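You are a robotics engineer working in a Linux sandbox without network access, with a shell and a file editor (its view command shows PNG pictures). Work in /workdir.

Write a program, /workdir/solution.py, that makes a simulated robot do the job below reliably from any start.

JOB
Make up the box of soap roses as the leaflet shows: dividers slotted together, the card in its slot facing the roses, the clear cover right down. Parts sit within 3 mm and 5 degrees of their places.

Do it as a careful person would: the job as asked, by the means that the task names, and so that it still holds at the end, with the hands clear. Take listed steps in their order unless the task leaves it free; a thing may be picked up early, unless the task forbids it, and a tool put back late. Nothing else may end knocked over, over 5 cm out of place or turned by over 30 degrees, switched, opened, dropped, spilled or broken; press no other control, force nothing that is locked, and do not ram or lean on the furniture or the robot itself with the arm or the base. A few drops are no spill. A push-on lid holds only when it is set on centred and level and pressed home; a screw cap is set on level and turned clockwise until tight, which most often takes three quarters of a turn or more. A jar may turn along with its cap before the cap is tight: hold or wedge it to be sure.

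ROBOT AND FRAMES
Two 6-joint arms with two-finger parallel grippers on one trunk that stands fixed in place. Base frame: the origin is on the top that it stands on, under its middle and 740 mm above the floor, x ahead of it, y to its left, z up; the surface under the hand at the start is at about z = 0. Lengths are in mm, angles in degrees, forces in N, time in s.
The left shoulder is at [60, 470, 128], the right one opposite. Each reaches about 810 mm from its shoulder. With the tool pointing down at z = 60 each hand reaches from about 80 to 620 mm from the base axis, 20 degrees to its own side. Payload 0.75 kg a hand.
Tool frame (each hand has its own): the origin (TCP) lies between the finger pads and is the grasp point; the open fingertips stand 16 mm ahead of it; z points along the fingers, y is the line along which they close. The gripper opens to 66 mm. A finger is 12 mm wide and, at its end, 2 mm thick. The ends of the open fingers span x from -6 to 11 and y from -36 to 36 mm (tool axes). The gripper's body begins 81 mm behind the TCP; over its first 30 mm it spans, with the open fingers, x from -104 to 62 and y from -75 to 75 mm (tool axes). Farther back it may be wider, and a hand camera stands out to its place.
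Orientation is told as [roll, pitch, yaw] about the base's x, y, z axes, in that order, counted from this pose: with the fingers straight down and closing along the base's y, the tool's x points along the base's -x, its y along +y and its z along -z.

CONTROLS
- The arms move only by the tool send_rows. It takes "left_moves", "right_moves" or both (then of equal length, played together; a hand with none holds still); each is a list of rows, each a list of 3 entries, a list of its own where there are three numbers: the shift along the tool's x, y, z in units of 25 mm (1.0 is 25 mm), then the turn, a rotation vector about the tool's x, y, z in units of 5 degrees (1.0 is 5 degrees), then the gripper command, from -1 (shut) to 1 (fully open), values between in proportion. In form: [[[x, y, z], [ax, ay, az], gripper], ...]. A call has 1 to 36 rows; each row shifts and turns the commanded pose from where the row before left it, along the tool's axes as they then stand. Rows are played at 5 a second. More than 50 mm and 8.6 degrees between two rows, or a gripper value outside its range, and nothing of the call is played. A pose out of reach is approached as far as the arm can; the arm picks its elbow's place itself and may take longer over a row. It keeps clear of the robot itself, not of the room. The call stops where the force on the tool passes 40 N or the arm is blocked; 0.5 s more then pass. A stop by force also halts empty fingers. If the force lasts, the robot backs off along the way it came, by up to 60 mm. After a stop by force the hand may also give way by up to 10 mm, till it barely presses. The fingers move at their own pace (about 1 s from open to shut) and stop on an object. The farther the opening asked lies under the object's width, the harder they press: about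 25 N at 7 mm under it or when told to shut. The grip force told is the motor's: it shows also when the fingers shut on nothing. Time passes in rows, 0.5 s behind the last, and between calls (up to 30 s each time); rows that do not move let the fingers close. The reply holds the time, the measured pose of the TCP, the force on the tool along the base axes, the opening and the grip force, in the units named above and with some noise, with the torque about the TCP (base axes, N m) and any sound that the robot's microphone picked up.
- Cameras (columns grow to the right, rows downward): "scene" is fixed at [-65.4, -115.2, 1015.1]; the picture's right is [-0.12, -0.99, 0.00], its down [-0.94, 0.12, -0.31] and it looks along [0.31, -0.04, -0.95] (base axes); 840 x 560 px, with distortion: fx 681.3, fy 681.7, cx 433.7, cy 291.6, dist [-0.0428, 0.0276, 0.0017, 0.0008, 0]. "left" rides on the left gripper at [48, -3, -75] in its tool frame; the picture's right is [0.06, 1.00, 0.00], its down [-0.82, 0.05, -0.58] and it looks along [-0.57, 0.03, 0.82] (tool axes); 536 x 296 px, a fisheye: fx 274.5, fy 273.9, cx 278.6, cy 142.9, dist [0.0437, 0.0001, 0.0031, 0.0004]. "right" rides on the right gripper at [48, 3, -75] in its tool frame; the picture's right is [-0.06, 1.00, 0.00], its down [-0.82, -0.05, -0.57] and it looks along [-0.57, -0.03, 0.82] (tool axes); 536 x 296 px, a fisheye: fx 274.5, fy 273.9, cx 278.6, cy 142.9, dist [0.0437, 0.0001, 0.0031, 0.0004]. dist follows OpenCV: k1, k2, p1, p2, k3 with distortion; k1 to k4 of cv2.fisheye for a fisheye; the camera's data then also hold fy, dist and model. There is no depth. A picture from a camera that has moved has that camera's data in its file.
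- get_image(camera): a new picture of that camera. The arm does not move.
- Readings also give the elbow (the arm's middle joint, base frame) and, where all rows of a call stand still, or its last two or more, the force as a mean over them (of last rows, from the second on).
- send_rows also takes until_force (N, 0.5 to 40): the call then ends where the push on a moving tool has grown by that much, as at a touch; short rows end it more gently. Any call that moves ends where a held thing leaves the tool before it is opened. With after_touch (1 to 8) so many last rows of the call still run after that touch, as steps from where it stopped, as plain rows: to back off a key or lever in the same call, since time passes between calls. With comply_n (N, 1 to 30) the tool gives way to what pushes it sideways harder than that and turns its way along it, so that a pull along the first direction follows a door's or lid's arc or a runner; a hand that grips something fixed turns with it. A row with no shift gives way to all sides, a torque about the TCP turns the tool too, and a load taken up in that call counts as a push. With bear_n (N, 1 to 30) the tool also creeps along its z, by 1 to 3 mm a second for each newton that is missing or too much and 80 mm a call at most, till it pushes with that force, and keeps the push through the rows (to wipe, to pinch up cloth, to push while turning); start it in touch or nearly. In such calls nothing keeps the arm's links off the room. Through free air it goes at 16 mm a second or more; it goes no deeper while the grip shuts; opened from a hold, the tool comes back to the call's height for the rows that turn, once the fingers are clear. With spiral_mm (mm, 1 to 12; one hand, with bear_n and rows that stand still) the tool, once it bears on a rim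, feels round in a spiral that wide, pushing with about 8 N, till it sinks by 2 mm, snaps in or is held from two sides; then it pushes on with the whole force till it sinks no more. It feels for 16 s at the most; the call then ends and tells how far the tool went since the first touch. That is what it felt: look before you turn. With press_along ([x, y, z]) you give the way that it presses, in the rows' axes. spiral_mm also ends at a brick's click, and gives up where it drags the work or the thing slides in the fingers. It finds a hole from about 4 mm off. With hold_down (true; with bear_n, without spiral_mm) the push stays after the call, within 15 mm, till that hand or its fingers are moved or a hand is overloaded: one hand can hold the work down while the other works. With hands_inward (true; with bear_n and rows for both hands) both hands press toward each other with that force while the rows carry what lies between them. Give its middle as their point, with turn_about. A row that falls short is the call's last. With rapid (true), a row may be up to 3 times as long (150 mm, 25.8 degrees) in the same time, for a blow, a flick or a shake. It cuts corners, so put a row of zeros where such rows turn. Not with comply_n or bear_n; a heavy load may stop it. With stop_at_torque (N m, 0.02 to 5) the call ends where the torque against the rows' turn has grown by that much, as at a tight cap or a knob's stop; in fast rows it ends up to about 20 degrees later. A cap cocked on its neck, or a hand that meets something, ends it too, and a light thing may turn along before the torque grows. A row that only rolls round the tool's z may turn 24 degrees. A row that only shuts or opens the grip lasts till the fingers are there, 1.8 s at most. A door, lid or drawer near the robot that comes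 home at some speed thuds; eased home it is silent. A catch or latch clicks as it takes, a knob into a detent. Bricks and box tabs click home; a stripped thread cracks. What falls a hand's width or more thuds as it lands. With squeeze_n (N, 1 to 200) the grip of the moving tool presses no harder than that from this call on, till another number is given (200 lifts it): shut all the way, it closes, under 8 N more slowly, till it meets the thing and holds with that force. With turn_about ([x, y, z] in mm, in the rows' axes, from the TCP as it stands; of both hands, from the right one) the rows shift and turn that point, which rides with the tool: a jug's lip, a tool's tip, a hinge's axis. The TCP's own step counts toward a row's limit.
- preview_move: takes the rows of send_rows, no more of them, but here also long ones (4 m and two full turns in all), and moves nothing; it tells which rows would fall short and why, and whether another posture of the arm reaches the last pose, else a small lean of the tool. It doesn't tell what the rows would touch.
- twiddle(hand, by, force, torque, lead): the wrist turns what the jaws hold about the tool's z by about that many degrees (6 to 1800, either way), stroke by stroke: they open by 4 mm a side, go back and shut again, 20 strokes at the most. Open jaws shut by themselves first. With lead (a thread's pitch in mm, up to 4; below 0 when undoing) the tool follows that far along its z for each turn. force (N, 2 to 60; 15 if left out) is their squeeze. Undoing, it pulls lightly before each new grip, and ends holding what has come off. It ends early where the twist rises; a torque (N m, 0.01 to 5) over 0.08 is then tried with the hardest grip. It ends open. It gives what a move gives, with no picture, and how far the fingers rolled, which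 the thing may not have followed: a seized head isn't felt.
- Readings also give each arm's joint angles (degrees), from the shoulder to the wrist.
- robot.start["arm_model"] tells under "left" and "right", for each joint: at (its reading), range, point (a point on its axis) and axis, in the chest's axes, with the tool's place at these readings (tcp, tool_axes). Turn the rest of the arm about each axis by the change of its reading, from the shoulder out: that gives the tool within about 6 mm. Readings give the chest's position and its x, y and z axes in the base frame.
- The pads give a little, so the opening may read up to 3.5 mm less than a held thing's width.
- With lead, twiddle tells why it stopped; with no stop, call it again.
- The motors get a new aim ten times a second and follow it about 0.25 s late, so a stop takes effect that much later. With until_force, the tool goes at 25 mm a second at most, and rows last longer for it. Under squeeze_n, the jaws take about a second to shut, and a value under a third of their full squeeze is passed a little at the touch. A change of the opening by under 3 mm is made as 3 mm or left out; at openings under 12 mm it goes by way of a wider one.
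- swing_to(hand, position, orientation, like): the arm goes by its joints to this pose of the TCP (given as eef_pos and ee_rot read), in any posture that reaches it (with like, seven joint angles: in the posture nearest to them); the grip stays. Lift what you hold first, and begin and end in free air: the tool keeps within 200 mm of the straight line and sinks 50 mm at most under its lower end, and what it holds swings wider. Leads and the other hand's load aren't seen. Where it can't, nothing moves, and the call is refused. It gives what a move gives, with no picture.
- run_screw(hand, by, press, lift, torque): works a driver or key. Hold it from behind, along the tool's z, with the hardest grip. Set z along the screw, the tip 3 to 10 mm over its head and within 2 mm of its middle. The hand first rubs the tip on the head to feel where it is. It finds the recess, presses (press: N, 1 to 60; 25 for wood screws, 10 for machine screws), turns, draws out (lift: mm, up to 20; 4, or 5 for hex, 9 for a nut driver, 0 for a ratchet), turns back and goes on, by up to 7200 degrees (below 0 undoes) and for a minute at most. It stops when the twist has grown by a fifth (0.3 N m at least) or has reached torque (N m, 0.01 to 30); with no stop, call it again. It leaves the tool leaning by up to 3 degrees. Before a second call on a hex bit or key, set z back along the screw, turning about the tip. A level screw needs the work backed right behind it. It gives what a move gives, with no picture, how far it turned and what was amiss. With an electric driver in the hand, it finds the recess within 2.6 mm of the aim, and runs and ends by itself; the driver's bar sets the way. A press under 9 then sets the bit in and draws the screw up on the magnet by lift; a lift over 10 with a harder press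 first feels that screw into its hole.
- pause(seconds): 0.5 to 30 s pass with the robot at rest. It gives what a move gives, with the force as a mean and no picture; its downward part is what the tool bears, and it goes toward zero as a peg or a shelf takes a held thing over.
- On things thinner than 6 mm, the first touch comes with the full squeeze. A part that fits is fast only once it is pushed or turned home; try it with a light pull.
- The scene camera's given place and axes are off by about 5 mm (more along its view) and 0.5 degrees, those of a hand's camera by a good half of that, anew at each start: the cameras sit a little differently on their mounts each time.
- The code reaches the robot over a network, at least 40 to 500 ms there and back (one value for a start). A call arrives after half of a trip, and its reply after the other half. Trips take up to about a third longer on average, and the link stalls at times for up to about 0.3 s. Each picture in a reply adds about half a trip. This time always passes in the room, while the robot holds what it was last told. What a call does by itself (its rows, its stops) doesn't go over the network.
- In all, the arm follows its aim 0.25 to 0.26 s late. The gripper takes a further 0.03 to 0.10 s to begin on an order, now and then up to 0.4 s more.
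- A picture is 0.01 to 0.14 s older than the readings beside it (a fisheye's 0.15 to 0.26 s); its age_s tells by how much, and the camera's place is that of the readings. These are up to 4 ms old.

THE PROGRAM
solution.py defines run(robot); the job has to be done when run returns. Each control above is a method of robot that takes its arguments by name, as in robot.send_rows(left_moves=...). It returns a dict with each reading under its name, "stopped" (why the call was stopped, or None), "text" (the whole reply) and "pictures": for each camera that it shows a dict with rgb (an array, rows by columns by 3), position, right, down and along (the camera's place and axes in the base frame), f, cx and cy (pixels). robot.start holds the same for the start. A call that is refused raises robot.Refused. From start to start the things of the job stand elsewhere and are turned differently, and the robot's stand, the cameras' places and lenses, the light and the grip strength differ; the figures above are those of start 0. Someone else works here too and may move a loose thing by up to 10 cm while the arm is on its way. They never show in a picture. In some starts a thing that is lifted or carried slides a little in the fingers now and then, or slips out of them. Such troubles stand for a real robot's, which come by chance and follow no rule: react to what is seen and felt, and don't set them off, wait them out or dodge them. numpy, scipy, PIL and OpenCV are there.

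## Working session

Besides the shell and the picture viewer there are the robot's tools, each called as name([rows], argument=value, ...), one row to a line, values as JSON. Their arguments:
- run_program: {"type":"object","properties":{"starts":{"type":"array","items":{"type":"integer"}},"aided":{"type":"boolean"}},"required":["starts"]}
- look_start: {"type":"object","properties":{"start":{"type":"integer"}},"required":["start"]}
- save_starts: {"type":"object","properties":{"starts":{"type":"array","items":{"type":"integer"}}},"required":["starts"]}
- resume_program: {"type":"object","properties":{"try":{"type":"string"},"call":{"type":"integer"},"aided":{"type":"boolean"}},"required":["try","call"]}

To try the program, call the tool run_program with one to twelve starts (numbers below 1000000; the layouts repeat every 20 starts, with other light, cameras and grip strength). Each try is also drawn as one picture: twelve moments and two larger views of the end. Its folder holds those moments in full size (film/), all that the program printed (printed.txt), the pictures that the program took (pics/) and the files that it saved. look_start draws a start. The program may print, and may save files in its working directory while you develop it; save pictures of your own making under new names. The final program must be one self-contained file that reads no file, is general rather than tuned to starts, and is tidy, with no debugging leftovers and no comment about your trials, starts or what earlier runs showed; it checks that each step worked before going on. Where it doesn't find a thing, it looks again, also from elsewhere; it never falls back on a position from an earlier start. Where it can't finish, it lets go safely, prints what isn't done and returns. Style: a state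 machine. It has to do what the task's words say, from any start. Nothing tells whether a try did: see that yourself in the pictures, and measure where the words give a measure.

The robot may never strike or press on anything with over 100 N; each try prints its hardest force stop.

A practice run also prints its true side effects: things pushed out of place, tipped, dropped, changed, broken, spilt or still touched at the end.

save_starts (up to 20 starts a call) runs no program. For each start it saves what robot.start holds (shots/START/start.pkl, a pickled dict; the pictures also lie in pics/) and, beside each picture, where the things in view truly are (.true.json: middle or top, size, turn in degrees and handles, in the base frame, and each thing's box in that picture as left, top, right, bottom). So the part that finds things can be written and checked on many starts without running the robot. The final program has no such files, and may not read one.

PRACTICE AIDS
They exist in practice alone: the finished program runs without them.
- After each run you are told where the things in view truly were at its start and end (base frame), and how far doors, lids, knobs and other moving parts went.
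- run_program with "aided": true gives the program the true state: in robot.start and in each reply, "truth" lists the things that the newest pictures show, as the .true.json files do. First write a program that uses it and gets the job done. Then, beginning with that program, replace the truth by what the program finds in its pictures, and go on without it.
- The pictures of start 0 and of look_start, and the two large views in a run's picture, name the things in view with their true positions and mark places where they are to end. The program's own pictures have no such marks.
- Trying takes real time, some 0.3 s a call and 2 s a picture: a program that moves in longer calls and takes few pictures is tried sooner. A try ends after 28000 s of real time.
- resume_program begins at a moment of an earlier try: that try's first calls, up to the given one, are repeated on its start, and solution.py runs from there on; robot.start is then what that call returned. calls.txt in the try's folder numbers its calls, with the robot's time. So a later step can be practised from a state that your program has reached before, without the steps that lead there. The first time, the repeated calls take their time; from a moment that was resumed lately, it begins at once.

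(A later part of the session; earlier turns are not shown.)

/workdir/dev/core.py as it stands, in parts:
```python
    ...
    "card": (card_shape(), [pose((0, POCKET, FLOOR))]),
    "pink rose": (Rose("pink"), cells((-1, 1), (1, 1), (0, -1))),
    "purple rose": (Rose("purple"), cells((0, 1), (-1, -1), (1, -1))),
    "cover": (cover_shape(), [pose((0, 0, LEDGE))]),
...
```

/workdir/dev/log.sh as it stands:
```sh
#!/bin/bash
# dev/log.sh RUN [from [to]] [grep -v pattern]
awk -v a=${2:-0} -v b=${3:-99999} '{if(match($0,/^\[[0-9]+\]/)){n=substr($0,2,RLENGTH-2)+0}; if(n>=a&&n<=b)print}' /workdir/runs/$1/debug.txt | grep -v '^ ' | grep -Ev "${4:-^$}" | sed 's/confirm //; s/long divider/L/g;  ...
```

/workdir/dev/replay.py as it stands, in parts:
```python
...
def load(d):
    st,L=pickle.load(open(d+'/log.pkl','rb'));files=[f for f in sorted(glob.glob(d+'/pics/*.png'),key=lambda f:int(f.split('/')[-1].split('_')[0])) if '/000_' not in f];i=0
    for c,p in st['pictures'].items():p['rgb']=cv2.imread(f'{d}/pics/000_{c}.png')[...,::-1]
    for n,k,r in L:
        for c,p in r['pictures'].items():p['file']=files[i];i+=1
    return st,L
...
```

```bash
cd /workdir && for r in 340 343; do echo == $r; grep -E '!!|TOPPLED|plan righting|stray|foot .* [1-9][0-9.]*$|misfit|relay at|lifted|shut|STOP|sound' runs/030_start$r/debug.txt | grep -v 'foot .* 0.0$' | sed "s/\[('p.*t[0-9]*//; s/purple rose /V/; s/pink rose /P/; s/ tray \[.*//" | cut -c1-130; done
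```

```text
== 340
[45] shut 45.0 [-0.01 -0.07 -0.33 -0.06 -0.3  -0.37]
[47] lifted P3 [-155.   -53.8   41. ] -88.5 r0.7 p0.2 true [-153.1  -54.7   41. ] 0 t1
[55] TOPPLED P3 [283.53 -20.08   9.01] -160.54 [('pink soap', [289.0, -24.0, 30.0], 109.0, 73), ('purple so', [246.0, 52.0, 29.0],
[64] foot P3 -0.99 1.0 9.84
[64] !! the P3 does not stand as it seemed to
[65] plan righting 1.55 P3 right [   0.      0.     24.5    61.56   -0.   -169.14]
[67] foot P3 -0.99 1.0 9.66
[74] shut 43.7 [ 1.22 -1.1  -1.08 -0.12 -0.17 -0.09]
[76] lifted P3 [-143.2   -9.2   43. ] -64.2 r0.3 p49.5 true [-142.9   -9.5   44. ] 20 t74
[80] relay at [283.83 -10.08   9.01]
[98] shut 45.0 [-0.74  0.3   0.6  -0.19  0.23  0.34]
[100] lifted P3 [-164.1  -25.4   47.1] -87.6 r-0.3 p-0.2 true [-163.6  -24.9   46. ] 4 t0
[118] misfit P3 2.12
[128] shut 44.2 [-0.08  0.88  0.13  0.12 -0.17 -0.07]
[130] lifted P1 [-293.8  -53.7   41.9] -88.8 r0.8 p0.2 true [-293.1  -56.1   42. ] -79 t1
[138] TOPPLED P1 [227.77 121.67   9.01] -166.71 [('pink soap', [323.0, -234.0, 40.0], 135.0, 0), ('purple so', [246.0, 52.0, 29.0]
[182] shut 44.2 [ 0.04 -0.5  -1.52  0.02  0.02 -0.17]
[184] lifted P2 [-291.3  150.9   43.7] -89.9 r0.4 p0.3 true [-291.7  149.9   43. ] 20 t0
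[187]    STOP stopped in row 8 (left hand): the held thing left the tool; the commanded pose is now the measured one
[187] !! the left hand is held up on its way down
[188]    STOP stopped in row 6 (left hand): the held thing left the tool; the commanded pose is now the measured one
[192] stray P1.0 [270.98  94.44] [(True, np.float64(577.5603638848143), 'pink rose 1')]
[193] relay at [283.83 -10.08   9.01]
[203] !! the P2 is not where it should be
[221] shut 46.0 [ 0.33  0.15 -1.69  0.04  0.05 -0.07]
[223] lifted P2 [-291.7  -83.6   43.9] -62.1 r0.1 p0.1 true [-292.7  -79.1   43. ] -10 t74
[242] misfit P2 0.4
[252] shut 44.2 [-0.28 -0.56 -2.79 -0.17  0.07  0.03]
[254] lifted P1 [-262.   -32.1   37.9] -13.0 r0.3 p0.8 true [-262.  -28.   37.] -22 t1
[272] misfit P1 1.52
[282] shut 43.7 [ 0.78  0.75 -2.21  0.34  0.02 -0.28]
[284] lifted V3 [-219.3  -56.1   41.2] -87.5 r0.9 p0.2 true [-221.  -50.   41.] 48 t1
[292] TOPPLED V3 [265.34  40.5    9.01] -110.88 [('pink soap', [321.0, -234.0, 40.0], 135.0, 0), ('purple so', [258.0, 48.0, 29.0]
[300] foot V3 -0.98 1.0 12.22
[300] !! the V3 does not stand as it seemed to
[301] plan righting 0.08 V3 left [   0.      0.     24.5    46.59   -0.   -173.87]
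[305] foot V3 -0.99 1.0 12.48
[312] shut 43.7 [-0.69  0.53 -2.15  0.5   0.33  0.07]
[314] lifted V3 [-218.1  -41.3   34.1] -26.4 r-1.4 p49.9 true [-217.  -38.   36.] -72 t74
[319] relay at [254.14   0.82   9.01]
[339] shut 45.0 [-1.42 -0.33 -2.99 -0.12  0.17 -0.1 ]
[341] lifted V3 [-175.6  -51.2   40.1] -28.5 r0.2 p0.4 true [-175.  -52.   40.] 61 t0
[356] misfit V3 0.76
[358] foot V1 -0.64 1.0 1.7
[366] shut 44.5 [ 1.43  1.37 -0.46  0.47 -0.12  0.33]
[368] lifted V1 [-292.8   24.2   36.9] -28.2 r0.1 p0.6 true [-290.   27.   36.] -34 t1
[382] misfit V1 0.5
[392] shut 44.5 [ 0.16  0.17 -1.53  0.08  0.26  0.26]
[394] lifted V2 [-293.4   88.3   42.2] -88.3 r0.7 p0.3 true [-291.   91.   42.] 69 t1
[421] misfit V2 0.61
== 343
[46] shut 43.8 [-0.81  0.24 -2.62  0.14  0.03 -0.35]
[48] lifted P3 [-287.9  150.7   38.2] -84.5 r0.2 p1.2 true [-289.7  150.1   38. ] 20 t1
[48] !! the left hand has no free way to [ 365. -175.   71.]
[53] relay at [298.62 102.02   9.  ]
[69] shut 45.2 [-1.22 -0.41 -1.06 -0.11  0.14  0.32]
[71] lifted P3 [-141.     7.9   43.7] 69.0 r0.1 p-0.6 true [-143.2    6.1   43. ] -22 t0
[89] misfit P3 1.35
[99] shut 44.7 [ 1.39  0.39 -1.18  0.22 -0.22  0.06]
[101] lifted P1 [-153.1  -54.3   44.1] -84.8 r0.4 p-0.1 true [-152.1  -52.7   44. ] 0 t0
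[103] !! the left hand cannot reach [247. 136.  57.]
[109] relay at [221.   123.85   9.  ]
[118] stray V1.0 [316.06 184.96] [(False, np.float64(68.48065491469217), 'purple rose 1'), (True, np.float64(100.37637898006088), 
[124] shut 44.9 [-0.01  0.52 -0.64  0.15  0.07  0.42]
[126] lifted P2 [-290.1  -51.4   46.4] 8.3 r-0.2 p-0.1 true [-289.6  -51.8   46. ] -80 t0
[134] TOPPLED P2 [258.69 239.52   9.  ] 80.79 [('pink soap', [230.0, 127.0, 30.0], -155.0, 0), ('purple so', [322.0, 195.0, 29.0],
[142] foot P2 -0.98 1.0 9.87
[142] !! the P2 does not stand as it seemed to
[143] plan righting 1.28 P2 left [   0.      0.     24.5    61.56   -0.   -169.14]
[145] foot P2 -0.98 1.0 11.19
[151] shut 43.5 [-0.92 -0.28  0.18 -0.31 -0.03 -0.29]
[153] lifted P2 [-272.   -48.6   42.9] -1.5 r0.1 p49.6 true [-269.8  -49.    44. ] -87 t74
[157] relay at [278.84 105.01   9.  ]
[173] shut 43.8 [-0.28  0.05 -0.79 -0.05 -0.13  0.03]
[175] lifted P2 [-149.2  -24.    42.4] -51.5 r-0.5 p-0.2 true [-147.8  -25.8   41. ] -8 t1
[195] misfit P2 0.67
[209] shut 44.1 [ 0.15 -0.55 -2.77 -0.1   0.04 -0.14]
[211] lifted P1 [-152.4  -72.5   45.7] -6.4 r-0.0 p0.4 true [-152.8  -69.9   44. ] -55 t0
[228] misfit P1 0.32
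[238] shut 44.1 [-0.   -0.59 -1.06 -0.06 -0.04 -0.09]
[240] lifted V2 [-290.2   16.1   43.6] -52.2 r0.2 p0.3 true [-290.    15.8   44. ] -30 t0
[248] TOPPLED V2 [241.34 191.57   9.  ] -145.01 [('pink soap', [298.0, -100.0, 40.0], 79.0, 0), ('purple so', [322.0, 195.0, 29.0]
[254] foot V2 -0.98 1.0 12.02
[254] !! the V2 does not stand as it seemed to
[255] plan righting 0.59 V2 left [  0.    0.   24.5   0.  -30.    0. ]
[257] foot V2 -0.98 1.0 12.28
[263] shut 43.8 [ 0.08  0.47 -0.88 -0.05 -0.21 -0.06]
[265] lifted V2 [-222.6  -60.4   42.9] -43.2 r-0.1 p49.7 true [-221.7  -60.4   45. ] -1 t74
[269] relay at [221.   123.85   9.  ]
[285] shut 43.5 [-0.55  0.62 -1.32 -0.23  0.31  0.14]
[287] lifted V2 [-155.8  -81.1   47. ] 9.2 r-0.5 p0.0 true [-155.2  -81.4   46. ] 86 t0
[305] misfit V2 0.67
[314] shut 43.8 [-0.41  0.64 -1.03  0.19  0.09 -0.01]
[316] lifted V1 [-233.    10.7   44.4] -81.5 r0.4 p0.0 true [-233.7   10.6   44. ] 52 t0
[336] misfit V1 0.25
[345] shut 44.9 [ 0.73  0.25 -0.89  0.08 -0.25  0.16]
[347] lifted V3 [-291.7   82.    43.9] -81.2 r0.4 p0.6 true [-291.4   83.3   43. ] 70 t1
[369] misfit V3 0.83
```

```bash
cd /workdir && bash dev/log.sh 030_start340 138 224 'tray True|== |down ' | cut -c1-130; python - <<'EOF'
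import pickle
st,L=pickle.load(open('runs/030_start340/log.pkl','rb'))
prev=None
for i,(n,k,r) in enumerate(L):
    if 130<=i+1<=224:
        s=[(t['centre'],t['yaw'],t.get('tilt',0)) for t in r.get('truth') or [] if t['name'].startswith('pink') and t['centre'][1]>-100]
        if s!=prev:print(i+1,s,r.get('left_eef_pos'),r.get('left_gripper_width'))
        prev=s
EOF
```

```text
[138] TOPPLED P1 [227.77 121.67 9.01] -166.71 [('pink soap', [323.0, -234.0, 40.0], 135.0, 0), ('purple so', [246.0, 52.0, 29.0], 
[142] search P1 0.19 [237.39 123.28 -0.96] [-10. 1.]
[144] search P1 0.35 [231.9 115.3 2.05] [-15. -7.]
[158] search P1 0.53 [228.31 115.39 -4.31] [-19. -7.]
[160] search P1 0.53 [228. 114.56 -2.26] [-19. -7.]
[162] search P1 0.65 [230.56 624.48 2.36] [-16. 502.]
[165] search P1 0.7 [157.55 669.89 1.13] [-89. 548.]
[165] P1 False 10/60 1/30 9/30
[165] P1 False 11/60 1/30 10/30 x4
[168] search P1 0.7 [157.77 669.87 0.96] [-89. 548.]
[172] search P1 0.77 [236.77 670.88 -1.35] [-10. 549.]
[172] plan 3.06 P2 [-63. 29.] left [0. 0. 24.5 0. -24. 0. ] True
[172] roses [('pink soap', [323.0, -234.0, 40.0], 135.0, 0), ('purple so', [246.0, 52.0, 29.0], -41.0, 0), ('pink soap', [230.0, 1
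[174] P2 True 58/60 29/30 29/30
[174] foot P2 -0.99 1.0 0.0
[177] P2 True 59/60 25/26 34/34
[177] before grip P2 [-291.5 151.7 20.6] -89.5 r0.0 p0.0 true [-290.7 150.9 21. ] 20 t0
[181] at grip [0.06 -0.49 -0.01 -0.08 0.02 0.2 ]
[182] shut 44.2 [0.04 -0.5 -1.52 0.02 0.02 -0.17]
[184] P2 True 45/45 22/22 23/23
[184] lifted P2 [-291.3 150.9 43.7] -89.9 r0.4 p0.3 true [-291.7 149.9 43. ] 20 t0
[187] STOP stopped in row 8 (left hand): the held thing left the tool; the commanded pose is now the measured one
[187] !! the left hand is held up on its way down
[188] STOP stopped in row 6 (left hand): the held thing left the tool; the commanded pose is now the measured one
[192] P1 None 0/0 0/0 0/0
[192] stray P1.0 [270.98 94.44] [(True, np.float64(577.5603638848143), 'P1')]
[193] relay at [283.83 -10.08 9.01]
[200] plan 1.04 P2 [-63. 29.] right [0. 0. 24.5 0. 0. 0. ] True
[200] roses [('pink soap', [323.0, -234.0, 40.0], 135.0, 0), ('purple so', [244.0, 50.0, 29.0], -42.0, 0), ('pink soap', [223.0, 1
[203] P2 False 0/60 0/30 0/30
[203] P2 False 0/60 0/30 0/30 x4
[203] !! the P2 is not where it should be
[208] search P2 0.87 [218.5 118.8 -4. ] [-28. -3.]
[208] plan 4.49 P2 [0. -35.] right [0. 0. 24.5 0. -24. 0. ] True
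[208] roses [('pink soap', [323.0, -234.0, 40.0], 135.0, 0), ('purple so', [244.0, 50.0, 29.0], -42.0, 0), ('pink soap', [223.0, 1
[210] P2 True 55/60 26/28 29/32
[210] foot P2 -0.69 1.0 0.0
[212] P2 True 45/45 18/18 27/27
[212] before grip P2 [-291.3 -82.8 20.6] 87.7 r0.0 p0.0 true [-292.7 -78.1 20. ] -10 t74
[220] at grip [0.12 -0.44 0.21 -0.25 0.04 -0.06]
[221] shut 46.0 [0.33 0.15 -1.69 0.04 0.05 -0.07]
[223] P2 True 43/45 23/23 20/22
[223] lifted P2 [-291.7 -83.6 43.9] -62.1 r0.1 p0.1 true [-292.7 -79.1 43. ] -10 t74
130 [([245.0, 125.0, 51.0], 10.0, 1), ([452.0, 119.0, 30.0], 109.0, 0)] None None
131 [([233.0, 126.0, 105.0], -137.0, 60), ([452.0, 119.0, 30.0], 109.0, 0)] [220.2, 129.0, 115.7] 44.2
132 [([233.0, 124.0, 59.0], -148.0, 61), ([452.0, 119.0, 30.0], 109.0, 0)] [220.7, 128.2, 70.0] 44.2
133 [([233.0, 124.0, 47.0], -147.0, 60), ([452.0, 119.0, 30.0], 109.0, 0)] [221.7, 128.1, 57.7] 44.2
134 [([233.0, 124.0, 39.0], -147.0, 61), ([452.0, 119.0, 30.0], 109.0, 0)] [221.9, 128.4, 49.6] 44.2
135 [([233.0, 123.0, 34.0], -147.0, 60), ([452.0, 119.0, 30.0], 109.0, 0)] [221.9, 127.5, 45.2] 44.2
136 [([230.0, 123.0, 30.0], -128.0, 73), ([452.0, 119.0, 30.0], 109.0, 0)] [222.0, 127.4, 45.3] 58.2
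182 [([230.0, 123.0, 30.0], -128.0, 73), ([452.0, 119.0, 29.0], 109.0, 0)] [449.3, 125.5, 46.3] 44.2
183 [([230.0, 123.0, 30.0], -128.0, 73), ([451.0, 120.0, 52.0], 109.0, 0)] [448.2, 125.4, 68.6] 44.2
185 [([230.0, 123.0, 30.0], -128.0, 73), ([252.0, 117.0, 135.0], -65.0, 59)] [240.5, 123.0, 145.8] 44.2
186 [([231.0, 122.0, 29.0], -131.0, 73), ([238.0, 113.0, 71.0], -79.0, 54)] [227.4, 120.8, 75.3] 43.7
187 [([229.0, 117.0, 29.0], -120.0, 74), ([267.0, 95.0, 30.0], -112.0, 0)] [225.7, 123.3, 55.8] 35.6
188 [([223.0, 126.0, 30.0], -100.0, 73), ([267.0, 95.0, 30.0], -112.0, 0)] [226.2, 122.9, 65.2] 19.0
189 [([223.0, 125.0, 29.0], -101.0, 74), ([267.0, 95.0, 30.0], -112.0, 0)] [205.1, 307.1, 228.8] 0.0
221 [([223.0, 124.0, 29.0], -101.0, 74), ([267.0, 95.0, 30.0], -112.0, 0)] [200.4, 344.5, 248.2] 58.0
222 [([222.0, 125.0, 52.0], -101.0, 74), ([267.0, 95.0, 30.0], -112.0, 0)] [200.3, 344.5, 248.2] 58.0
224 [([243.0, -74.0, 103.0], -9.0, 52), ([267.0, 95.0, 30.0], -112.0, 0)] [200.3, 344.6, 248.3] 58.0
```

```bash
cd /workdir && wc -l src/*.py && cat src/j_job.py
```

```text
   205 src/a_geometry.py
   257 src/b_models.py
   133 src/c_vision.py
   295 src/d_world.py
   116 src/e_search.py
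   124 src/f_arm.py
   143 src/g_bench.py
   276 src/h_lookout.py
   155 src/i_plan.py
   429 src/j_job.py
  2133 total


# ---------------------------------------------------------------- the job

TOLERANCE = 3.0
MOST_TROUBLES = 7       # with one part
MOST_CORRECTIONS = 3
NUDGE = STANDING * 1.0  # how far the tray may be pushed as a part goes in


def slack(name):
    """How a part may shift and turn in the fingers."""
    if is_rose(name):
        return np.r_[0.6, 0.6, 3, 0, 0, 0]
    if name == "card":
        return np.r_[2, 0.2, 2, 0.2, 3, 0.4]
    return np.r_[2, 0.5, 2, 0.8, 3, 0.8] if name == "cover" else np.r_[2, 0.5, 2, 1.5, 3, 0.6]


def play(name):
    """How a part may shift and turn as it is let go."""
    if is_rose(name):
        return np.r_[2, 2, 0.1, 0, 0, 0]
    if name == "card":
        return np.r_[1.5, 1, 0.1, 2, 0.1, 0.7]
    return np.r_[1, 1, 2, 1, 1, 0.7] if name == "cover" else np.r_[1, 1, 2, 2, 1.5, 0.7]


def ends(name):
    """The points by which a plate's or the cover's place is judged."""
    return lattice((-SHAPES[name].length / 2, SHAPES[name].length / 2), [0], [29 * (name == "card")])


class Job(Planner):
    """The state machine: each state is a method that returns the next state."""

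    def __init__(self, robot):
        super().__init__(robot)
        self.refused = robot.Refused
        self.seats = {}         # the parts that are in, with their seats
        self.task = None
        self.watchers = []      # the arms whose cameras look at the seat
        self.tray_lost = True
        self.last_seen = []     # where the missing parts last were
        self.troubles, self.corrections = collections.Counter(), collections.Counter()
        self.flaws = set()      # the parts that could not be brought near enough to their seats
        self.reviews_left = 0   # tries at measuring the roses since the last one went in
        self.trouble = None

    def run(self):
        state = self.get_ready
        while state:
            say("==", state.__name__)  #D
            try:
                state = state()
            except (Trouble, self.refused) as trouble:
                self.trouble = trouble
                say("!!", trouble)  #D
                state = self.recover

    @property
    def handling(self):
        return LYING_ROSE if self.task.name in self.lying else HANDLING[KIND[self.task.name]]

    @property
    def waiting(self):
        return [name for name in KIND if name not in self.seats]

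    # ------------------------------------------------------------ states

    def get_ready(self):
        """Measures the cameras of the hands for which that has not been done."""
        for hand, arm in self.arms.items():
            if self.world.sigma(hand)[12:15].max() > 1:
                self.measure_mount(arm)
        return self.search

    def search(self):
        """Finds the tray and whatever part is missing."""
        self.unknown = TALLEST
        if self.tray_lost:
            self.find_tray()
            self.tray_lost = False
        if any(self.held(hand) for hand in HANDS):
            self.unknown = BOARD_TOP + 10
            return self.carry if self.task.direct else self.relay
        if self.missing():
            self.survey(self.last_seen)
        if not self.clips:
            self.inspect("right", "long divider")
            T = self.standing("long divider")
            self.board = T @ turn(z=180 * (T[0, 1] < 0))
            self.clips = [(self.world.pose(name), SHAPES[name]) for name in KIND
                          if not is_rose(name) and name != "cover"]
        self.last_seen, self.unknown = [], BOARD_TOP + 10
        return self.choose

    def choose(self):
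        """Settles on the next part, its seat, the hand and the grip."""
        if not self.waiting:
            return self.finish
        if self.waiting == ["cover"] and self.reviews_left:
            return self.review
        kind = KIND[self.waiting[0]]
        names = [name for name in self.waiting if KIND[name] == kind]
        seats = [seat for seat in STEPS[kind][1] if not any(seat is taken for taken in self.seats.values())]
        for name in names:
            if self.world.holders[name] == "tray":
                place = self.world.grip(name)[:2, 3]
                names, seats = [name], [min(seats, key=lambda seat: norm(seat[:2, 3] - place))]
                break
        self.unrest = min(3, max(self.troubles[name] for name in names))
        self.task = self.plan(names, seats)
        return self.pick

    def pick(self):
        """Grips the part and lifts it."""
        world, task, handling, name = self.world, self.task, self.handling, self.task.name
        arm = self.take_turn(task.hand)
        self.inspect(task.hand, name)
        if self.handling is not handling:
            raise Trouble(f"the {name} does not stand as it seemed to")
        opening = self.approach(name)
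        _, spin = self.stance(arm, self.gauge(arm, [name]), self.standing(name), handling, task.grip, opening)
        if spin is None:
            raise Trouble(f"the {name} cannot be gripped as planned")

        def target(height):
            return raised(self.standing(name) @ spin @ task.grip, height)

        arm.jaws = opening
        self.travel(arm, target(HOVER))
        if self.confirm([arm.picture()], name, STANDING * 0.5) is False:
            raise Lost(name)
        report("before grip", world, name)  #D
        arm.move(target(20), speed=GENTLE)
        arm.settle(target(20), within=1.0)
        self.lower(arm, target, (9, 0), free=True)
        arm.settle(target(0), within=1.5, tries=3)
        say("at grip", arm.miss(target(0)))  #D
        arm.set_jaws(0, squeeze_n=handling.squeeze)
        say("shut", arm.opening, arm.miss(target(0)))  #D
        if not handling.holds(arm.opening):
            self.withdraw(arm, opening)
            raise Lost(name)
        off = twist(task.grip @ inverse(arm.tool) @ self.standing(name) @ spin)
        world.put(name, inverse(task.grip) @ pose6(off * (1, 0, 1, 0, 1, 0)), slack(name) * 0.4, task.hand)
        world.fixtures.discard(name)
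        self.lying.pop(name, None)
        self.lift(arm, 25)
        self.confirm([arm.picture()], name)
        report("lifted", world, name)  #D
        return self.carry if task.direct else self.relay

    def relay(self):
        """Sets a rose down where the other hand can take it, once that hand has looked whether there is room."""
        task = self.task
        self.note_moved(self.view(OTHER[task.hand], self.relay_place(task)[:3, 3], 280, 10))
        arm = self.take_turn(task.hand)
        T = self.relay_place(task)
        say("relay at", T[:3, 3])  #D
        self.set_down(arm, T)
        return self.choose

    def carry(self):
        """Brings the part over its seat, and has the other camera watch."""
        task, handling, name = self.task, self.handling, self.task.name
        arm = self.take_turn(task.hand)
        _, spin = self.stance(arm, self.gauge(arm, load=False), self.world.pose("tray") @ task.seat, handling,
                              task.grip, handling.release)
        if spin is None:
            raise OutOfReach(f"the {name} cannot be brought to its seat")
        task.end = task.seat @ spin
        if name == "cover":     # it has to pass behind the card's top edge
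            self.travel(arm, self.over_seat(80, back=3))
        else:
            self.travel(arm, self.over_seat(handling.entry + 22))
        self.watchers = [arm] if is_rose(name) else [*self.watch(arm), arm]
        self.sight(slack(name))
        return self.line_up

    def line_up(self):
        """Lines the part up just over the mouth of its seat."""
        name, arm = self.task.name, self.arms[self.task.hand]
        foot, entry = self.world.grip(name)[:3, 3], self.handling.entry
        arm.move(self.over_seat(entry + 9), speed=GENTLE)
        arm.settle(self.over_seat(entry + 9), foot, 1.0, 3)
        self.sight(slack(name) * 0.3)
        self.lower(arm, self.over_seat, [entry + 3], free=True)
        arm.settle(self.over_seat(entry + 3), foot)
        return self.set_in if is_rose(name) else self.slide_in

    def set_in(self):
        """Stands a rose in the middle of its cell."""
        name, arm = self.task.name, self.arms[self.task.hand]
        foot = self.world.grip(name)[:3, 3]
        self.lower(arm, self.over_seat, (22, 13, 5), free=True)
        arm.settle(self.over_seat(4), foot, 0.6, 4)
        for height in (0, -2.5):
            self.lower(arm, self.over_seat, [height])
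            if arm.miss(self.over_seat(0), foot)[2] < 2:
                break
        place = apply(inverse(self.world.pose("tray")), self.world.pose(name)[:3, 3])
        report("release", self.world, name)  #D
        self.world.put(name, pose((*place[:2], FLOOR)), play(name) * 0.3, "tray")
        return self.draw_out

    def draw_out(self):
        """Takes the fingers out of a rose's cell. If they cannot then open, the tray has come up on them."""
        arm = self.arms[self.task.hand]
        down, gap = arm.tool, self.gauge(arm, [self.task.name])
        roomy = [opening for opening in ROSE.release - np.r_[0, 1.5] if gap(down, opening) > 1.5]
        for opening in (max(roomy, default=ROSE.release - 3), ROSE.width + 2):
            say("let go", opening, gap(down, opening))  #D
            self.withdraw(arm, opening)
            if arm.open_wide():
                return self.check
            self.lower(arm, lambda height: raised(down, height), (25, 10, 2))
        arm.set_jaws(ROSE.width)
        raise Trouble("the fingers stick in the tray")

    def slide_in(self):
        """Lowers a part along its guides, and lets go when it is seen to be down; the card drops home."""
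        name, arm = self.task.name, self.arms[self.task.hand]
        foot, heights = self.world.grip(name)[:3, 3], np.linspace(self.handling.entry - 2, -1, 6)
        self.lower(arm, self.over_seat, heights[:3])
        grip = self.world.grip(name)
        self.sight(slack(name) * 0.5, NUDGE, self.watchers[:1])
        slip = apply(inverse(grip) @ self.world.grip(name), ends(name)) - ends(name)
        say("slip", slip[:, 2])  #D
        wedging = "divider" in name and slip[:, 2].max() > 2.6
        if wedging or self.misfit(name, raised(self.task.end, heights[2])) > 7.5:
            raise Trouble(f"the {name} has caught on an edge")
        self.lower(arm, self.over_seat, heights[3:5])
        for depth in (0,) if name == "card" else (1, 3.5, 6):
            self.lower(arm, self.over_seat, [-depth])
            if not 0.7 < arm.miss(self.over_seat(0), foot)[2] < 5:
                break
        self.sight(slack(name) * 0.5, NUDGE)
        if self.misfit(name, self.task.end) > 5:
            raise Trouble(f"the {name} does not go right down")
        T = self.task.end if name == "card" else inverse(self.world.pose("tray")) @ self.world.pose(name)
        self.world.put(name, T, play(name), "tray")
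        self.withdraw(arm, self.handling.release)
        arm.open_wide()
        return self.check

    def check(self):
        """Measures how the part sits now that it is free; the card has to be seen face on for that."""
        task, name = self.task, self.task.name
        try:
            self.sight(play(name) * (0.5 if is_rose(name) else 1), NUDGE)
            sure = name != "card"
        except Lost:
            sure = False
        if not sure:
            self.inspect(task.hand, name)
        if self.sits(name, task.end, 2.6 if is_rose(name) else 3.2):
            self.seats[name] = task.seat
            if "divider" in name:
                self.world.fixtures.add(name)
        self.reviews_left = 2 * is_rose(name)
        return self.choose

    def review(self):
        """Measures all the roses once more before the cover goes on."""
        self.reviews_left -= 1
        centre = self.spot("tray")
        pictures = [look(nearer_hand(centre), centre, 240, 0) for look in (self.view, self.second_view)]
        self.track(pictures, "tray", NUDGE)
        for name in filter(is_rose, KIND):
            if self.confirm(pictures, name, play(name) * 0.4) is False:
                raise Lost(name)
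            for picture in pictures:
                self.note_lying(picture, name)
            report("review", self.world, name)  #D
            if not self.sits(name, self.seats[name], 1.8 + 0.3 * self.corrections[name]):
                del self.seats[name]
        self.reviews_left = 0
        return self.choose

    def recover(self):
        """Backs off after a trouble, and notes what has to be looked for."""
        name = self.task.name if self.task else None
        self.troubles[name] += 1
        self.unrest = min(3, self.troubles[name])
        lost = [self.trouble.name] if isinstance(self.trouble, Lost) else []
        arm = self.arms[self.task.hand] if self.task else None
        if arm and self.held(arm.hand):
            lost = [other for other in lost if other != name] if self.handling.holds(arm.opening) else [name]
        for other in lost:
            if other == "tray":
                self.tray_lost = True
            else:
                self.last_seen.append(self.spot(other) * (1, 1, 0))
                self.world.forget(other)
                self.seats.pop(other, None)
        if arm and arm.tool[2, 3] < 150:
            with contextlib.suppress(Trouble, self.refused):
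                self.lift(arm, 30)
        return self.get_ready if self.troubles[name] < MOST_TROUBLES else self.finish

    def finish(self):
        """Puts down what is still in a hand, takes the hands away, and tells what is not done."""
        for hand, arm in self.arms.items():
            with contextlib.suppress(Trouble, self.refused):
                if self.held(hand):
                    self.put_aside(self.take_turn(hand))
        for hand in HANDS:
            with contextlib.suppress(Trouble, self.refused):
                self.park(hand)
        for name in self.flaws:
            print(f"Not done: the {name} does not sit exactly in its place.")
        if self.waiting:
            print(f"Not done: {', '.join(self.waiting)} ({self.trouble}).")
        elif not self.flaws:
            print("The box is made up.")

    # ------------------------------------------------------------ measuring

    def inspect(self, hand, name):
        """Measures a part from close by, and again from other sides while that leaves a doubt."""
        seated, tried, thing, there = self.world.holders[name] == "tray", [], name, None
        while there is None and len(tried) < 3:
            picture = self.close_up(hand, name, self.world.pose(name), tried)
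            tried.append(heading(self.arms[hand].tool @ DOWN))
            thing, there = "tray", not seated or self.confirm([picture], "tray", NUDGE)
            if there:
                thing, there = name, self.confirm([picture], name, play(name) if seated else STANDING * 2)
        if not there:
            raise Lost(thing)
        self.note_moved(picture)
        if is_rose(name):
            self.note_lying(picture, name)

    def track(self, pictures, name, shift):
        if not self.confirm(pictures, name, shift):
            raise Lost(name)

    def sight(self, shift, tray_shift=NUDGE * 0.3, arms=None):
        """Measures the tray and the task's part afresh."""
        pictures = [arm.picture() for arm in arms or self.watchers]
        self.track(pictures, "tray", tray_shift)
        self.track(pictures, self.task.name, shift)
        report("sight", self.world, self.task.name)  #D

    def watch(self, arm):
        """Brings the other hand's camera to where it sees the part go in, if there is such a place."""
        watcher, T = self.arms[OTHER[arm.hand]], self.world.pose("tray") @ self.task.seat
        point = apply(T, middle(self.task.name) + (0, 0, 15))
        way = point - watcher.chain.shoulder
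        yaws = np.degrees(np.arctan2(way[1], way[0])) + np.arange(-70, 71, 10)
        across = np.abs(wrap(yaws - heading(T), 180))
        for least, most in [(30, 66)] * (self.task.name == "cover") + [(30, 90), (15, 90)]:
            with contextlib.suppress(OutOfReach):
                self.aim_camera(watcher, point, 300, 60, yaws[(across > least) & (across <= most)], 15)
                return [watcher]
        return []

    def misfit(self, name, seat):
        """How far a part's ends are from a seat in the tray; the ways in which it is not guided count most."""
        T = inverse(self.world.pose("tray")) @ self.world.pose(name)
        if is_rose(name):
            return np.inf if name in self.lying else norm((T - seat)[:2, 3])
        held = self.world.holders[name] in HANDS    # a card that is held may have gone down beside its pocket
        weights = {"cover": (0.4, 0.4, 1), "card": (1.8, 1.5 if held else 0.9, 1)}.get(name, 1)
        return norm((apply(T, ends(name)) - apply(seat, ends(name))) * weights).max()

    def sits(self, name, seat, limit):
        """Whether a part is to stay as it is: it is within the limit of its seat, or cannot be taken up again."""
        misfit = self.misfit(name, seat)
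        say("misfit", name, misfit)  #D
        self.flaws.discard(name)
        if misfit > limit and self.corrections[name] < MOST_CORRECTIONS:
            with contextlib.suppress(OutOfReach):
                self.plan([name], [seat])
                self.corrections[name] += 1
                return False
        if misfit > max(limit, TOLERANCE):
            self.flaws.add(name)
        return True

    # ------------------------------------------------------------ moving a part

    def over_seat(self, height, back=0):
        """The tool's pose that holds the task's part so high above its seat."""
        T = self.world.pose("tray") @ pose((0, back, height)) @ self.task.end
        return T @ inverse(self.world.grip(self.task.name))

    @staticmethod
    def lower(arm, target, heights, free=False):
        for height in heights:
            stopped = arm.move(target(height), speed=SLOW, free=free)
            say("down", height, arm.miss(target(height))[:3].round(1))  #D
            if stopped or arm.miss(target(height))[2] > 10:
                raise Trouble(f"the {arm.hand} hand is held up on its way down")

    def lift(self, arm, height, speed=SLOW):
        T = self.above(arm, arm.tool, arm.tool[2, 3] + height)
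        if T is None or arm.move(T, speed=speed, free=speed > SLOW):
            raise Trouble(f"the {arm.hand} hand did not come up freely")

    def withdraw(self, arm, opening):
        arm.set_jaws(opening)
        self.lift(arm, 12)
        self.lift(arm, 35, GENTLE)

    def set_down(self, arm, T):
        name = self.held(arm.hand)
        down = T @ inverse(self.world.grip(name))
        self.travel(arm, raised(down, 25))
        self.lower(arm, lambda height: raised(down, height), (12, 4, -2))
        self.world.put(name, T, doubt(name))
        self.withdraw(arm, HANDLING[KIND[name]].approach)

    def put_aside(self, arm):
        """Sets what the hand holds on the roomiest part of the board that it reaches."""
        name = self.held(arm.hand)
        grid, room = self.free_places(name)
        gap = self.gauge(arm, load=False)
        for point in grid[np.argsort(-room)[:400:8]]:
            _, spin = self.stance(arm, gap, pose(point), self.handling, self.task.grip, self.handling.approach)
            if spin is not None:
                return self.set_down(arm, pose(point) @ spin)
        raise OutOfReach(f"there is no place to put the {name} down")


def run(robot):
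    Job(robot).run()
```

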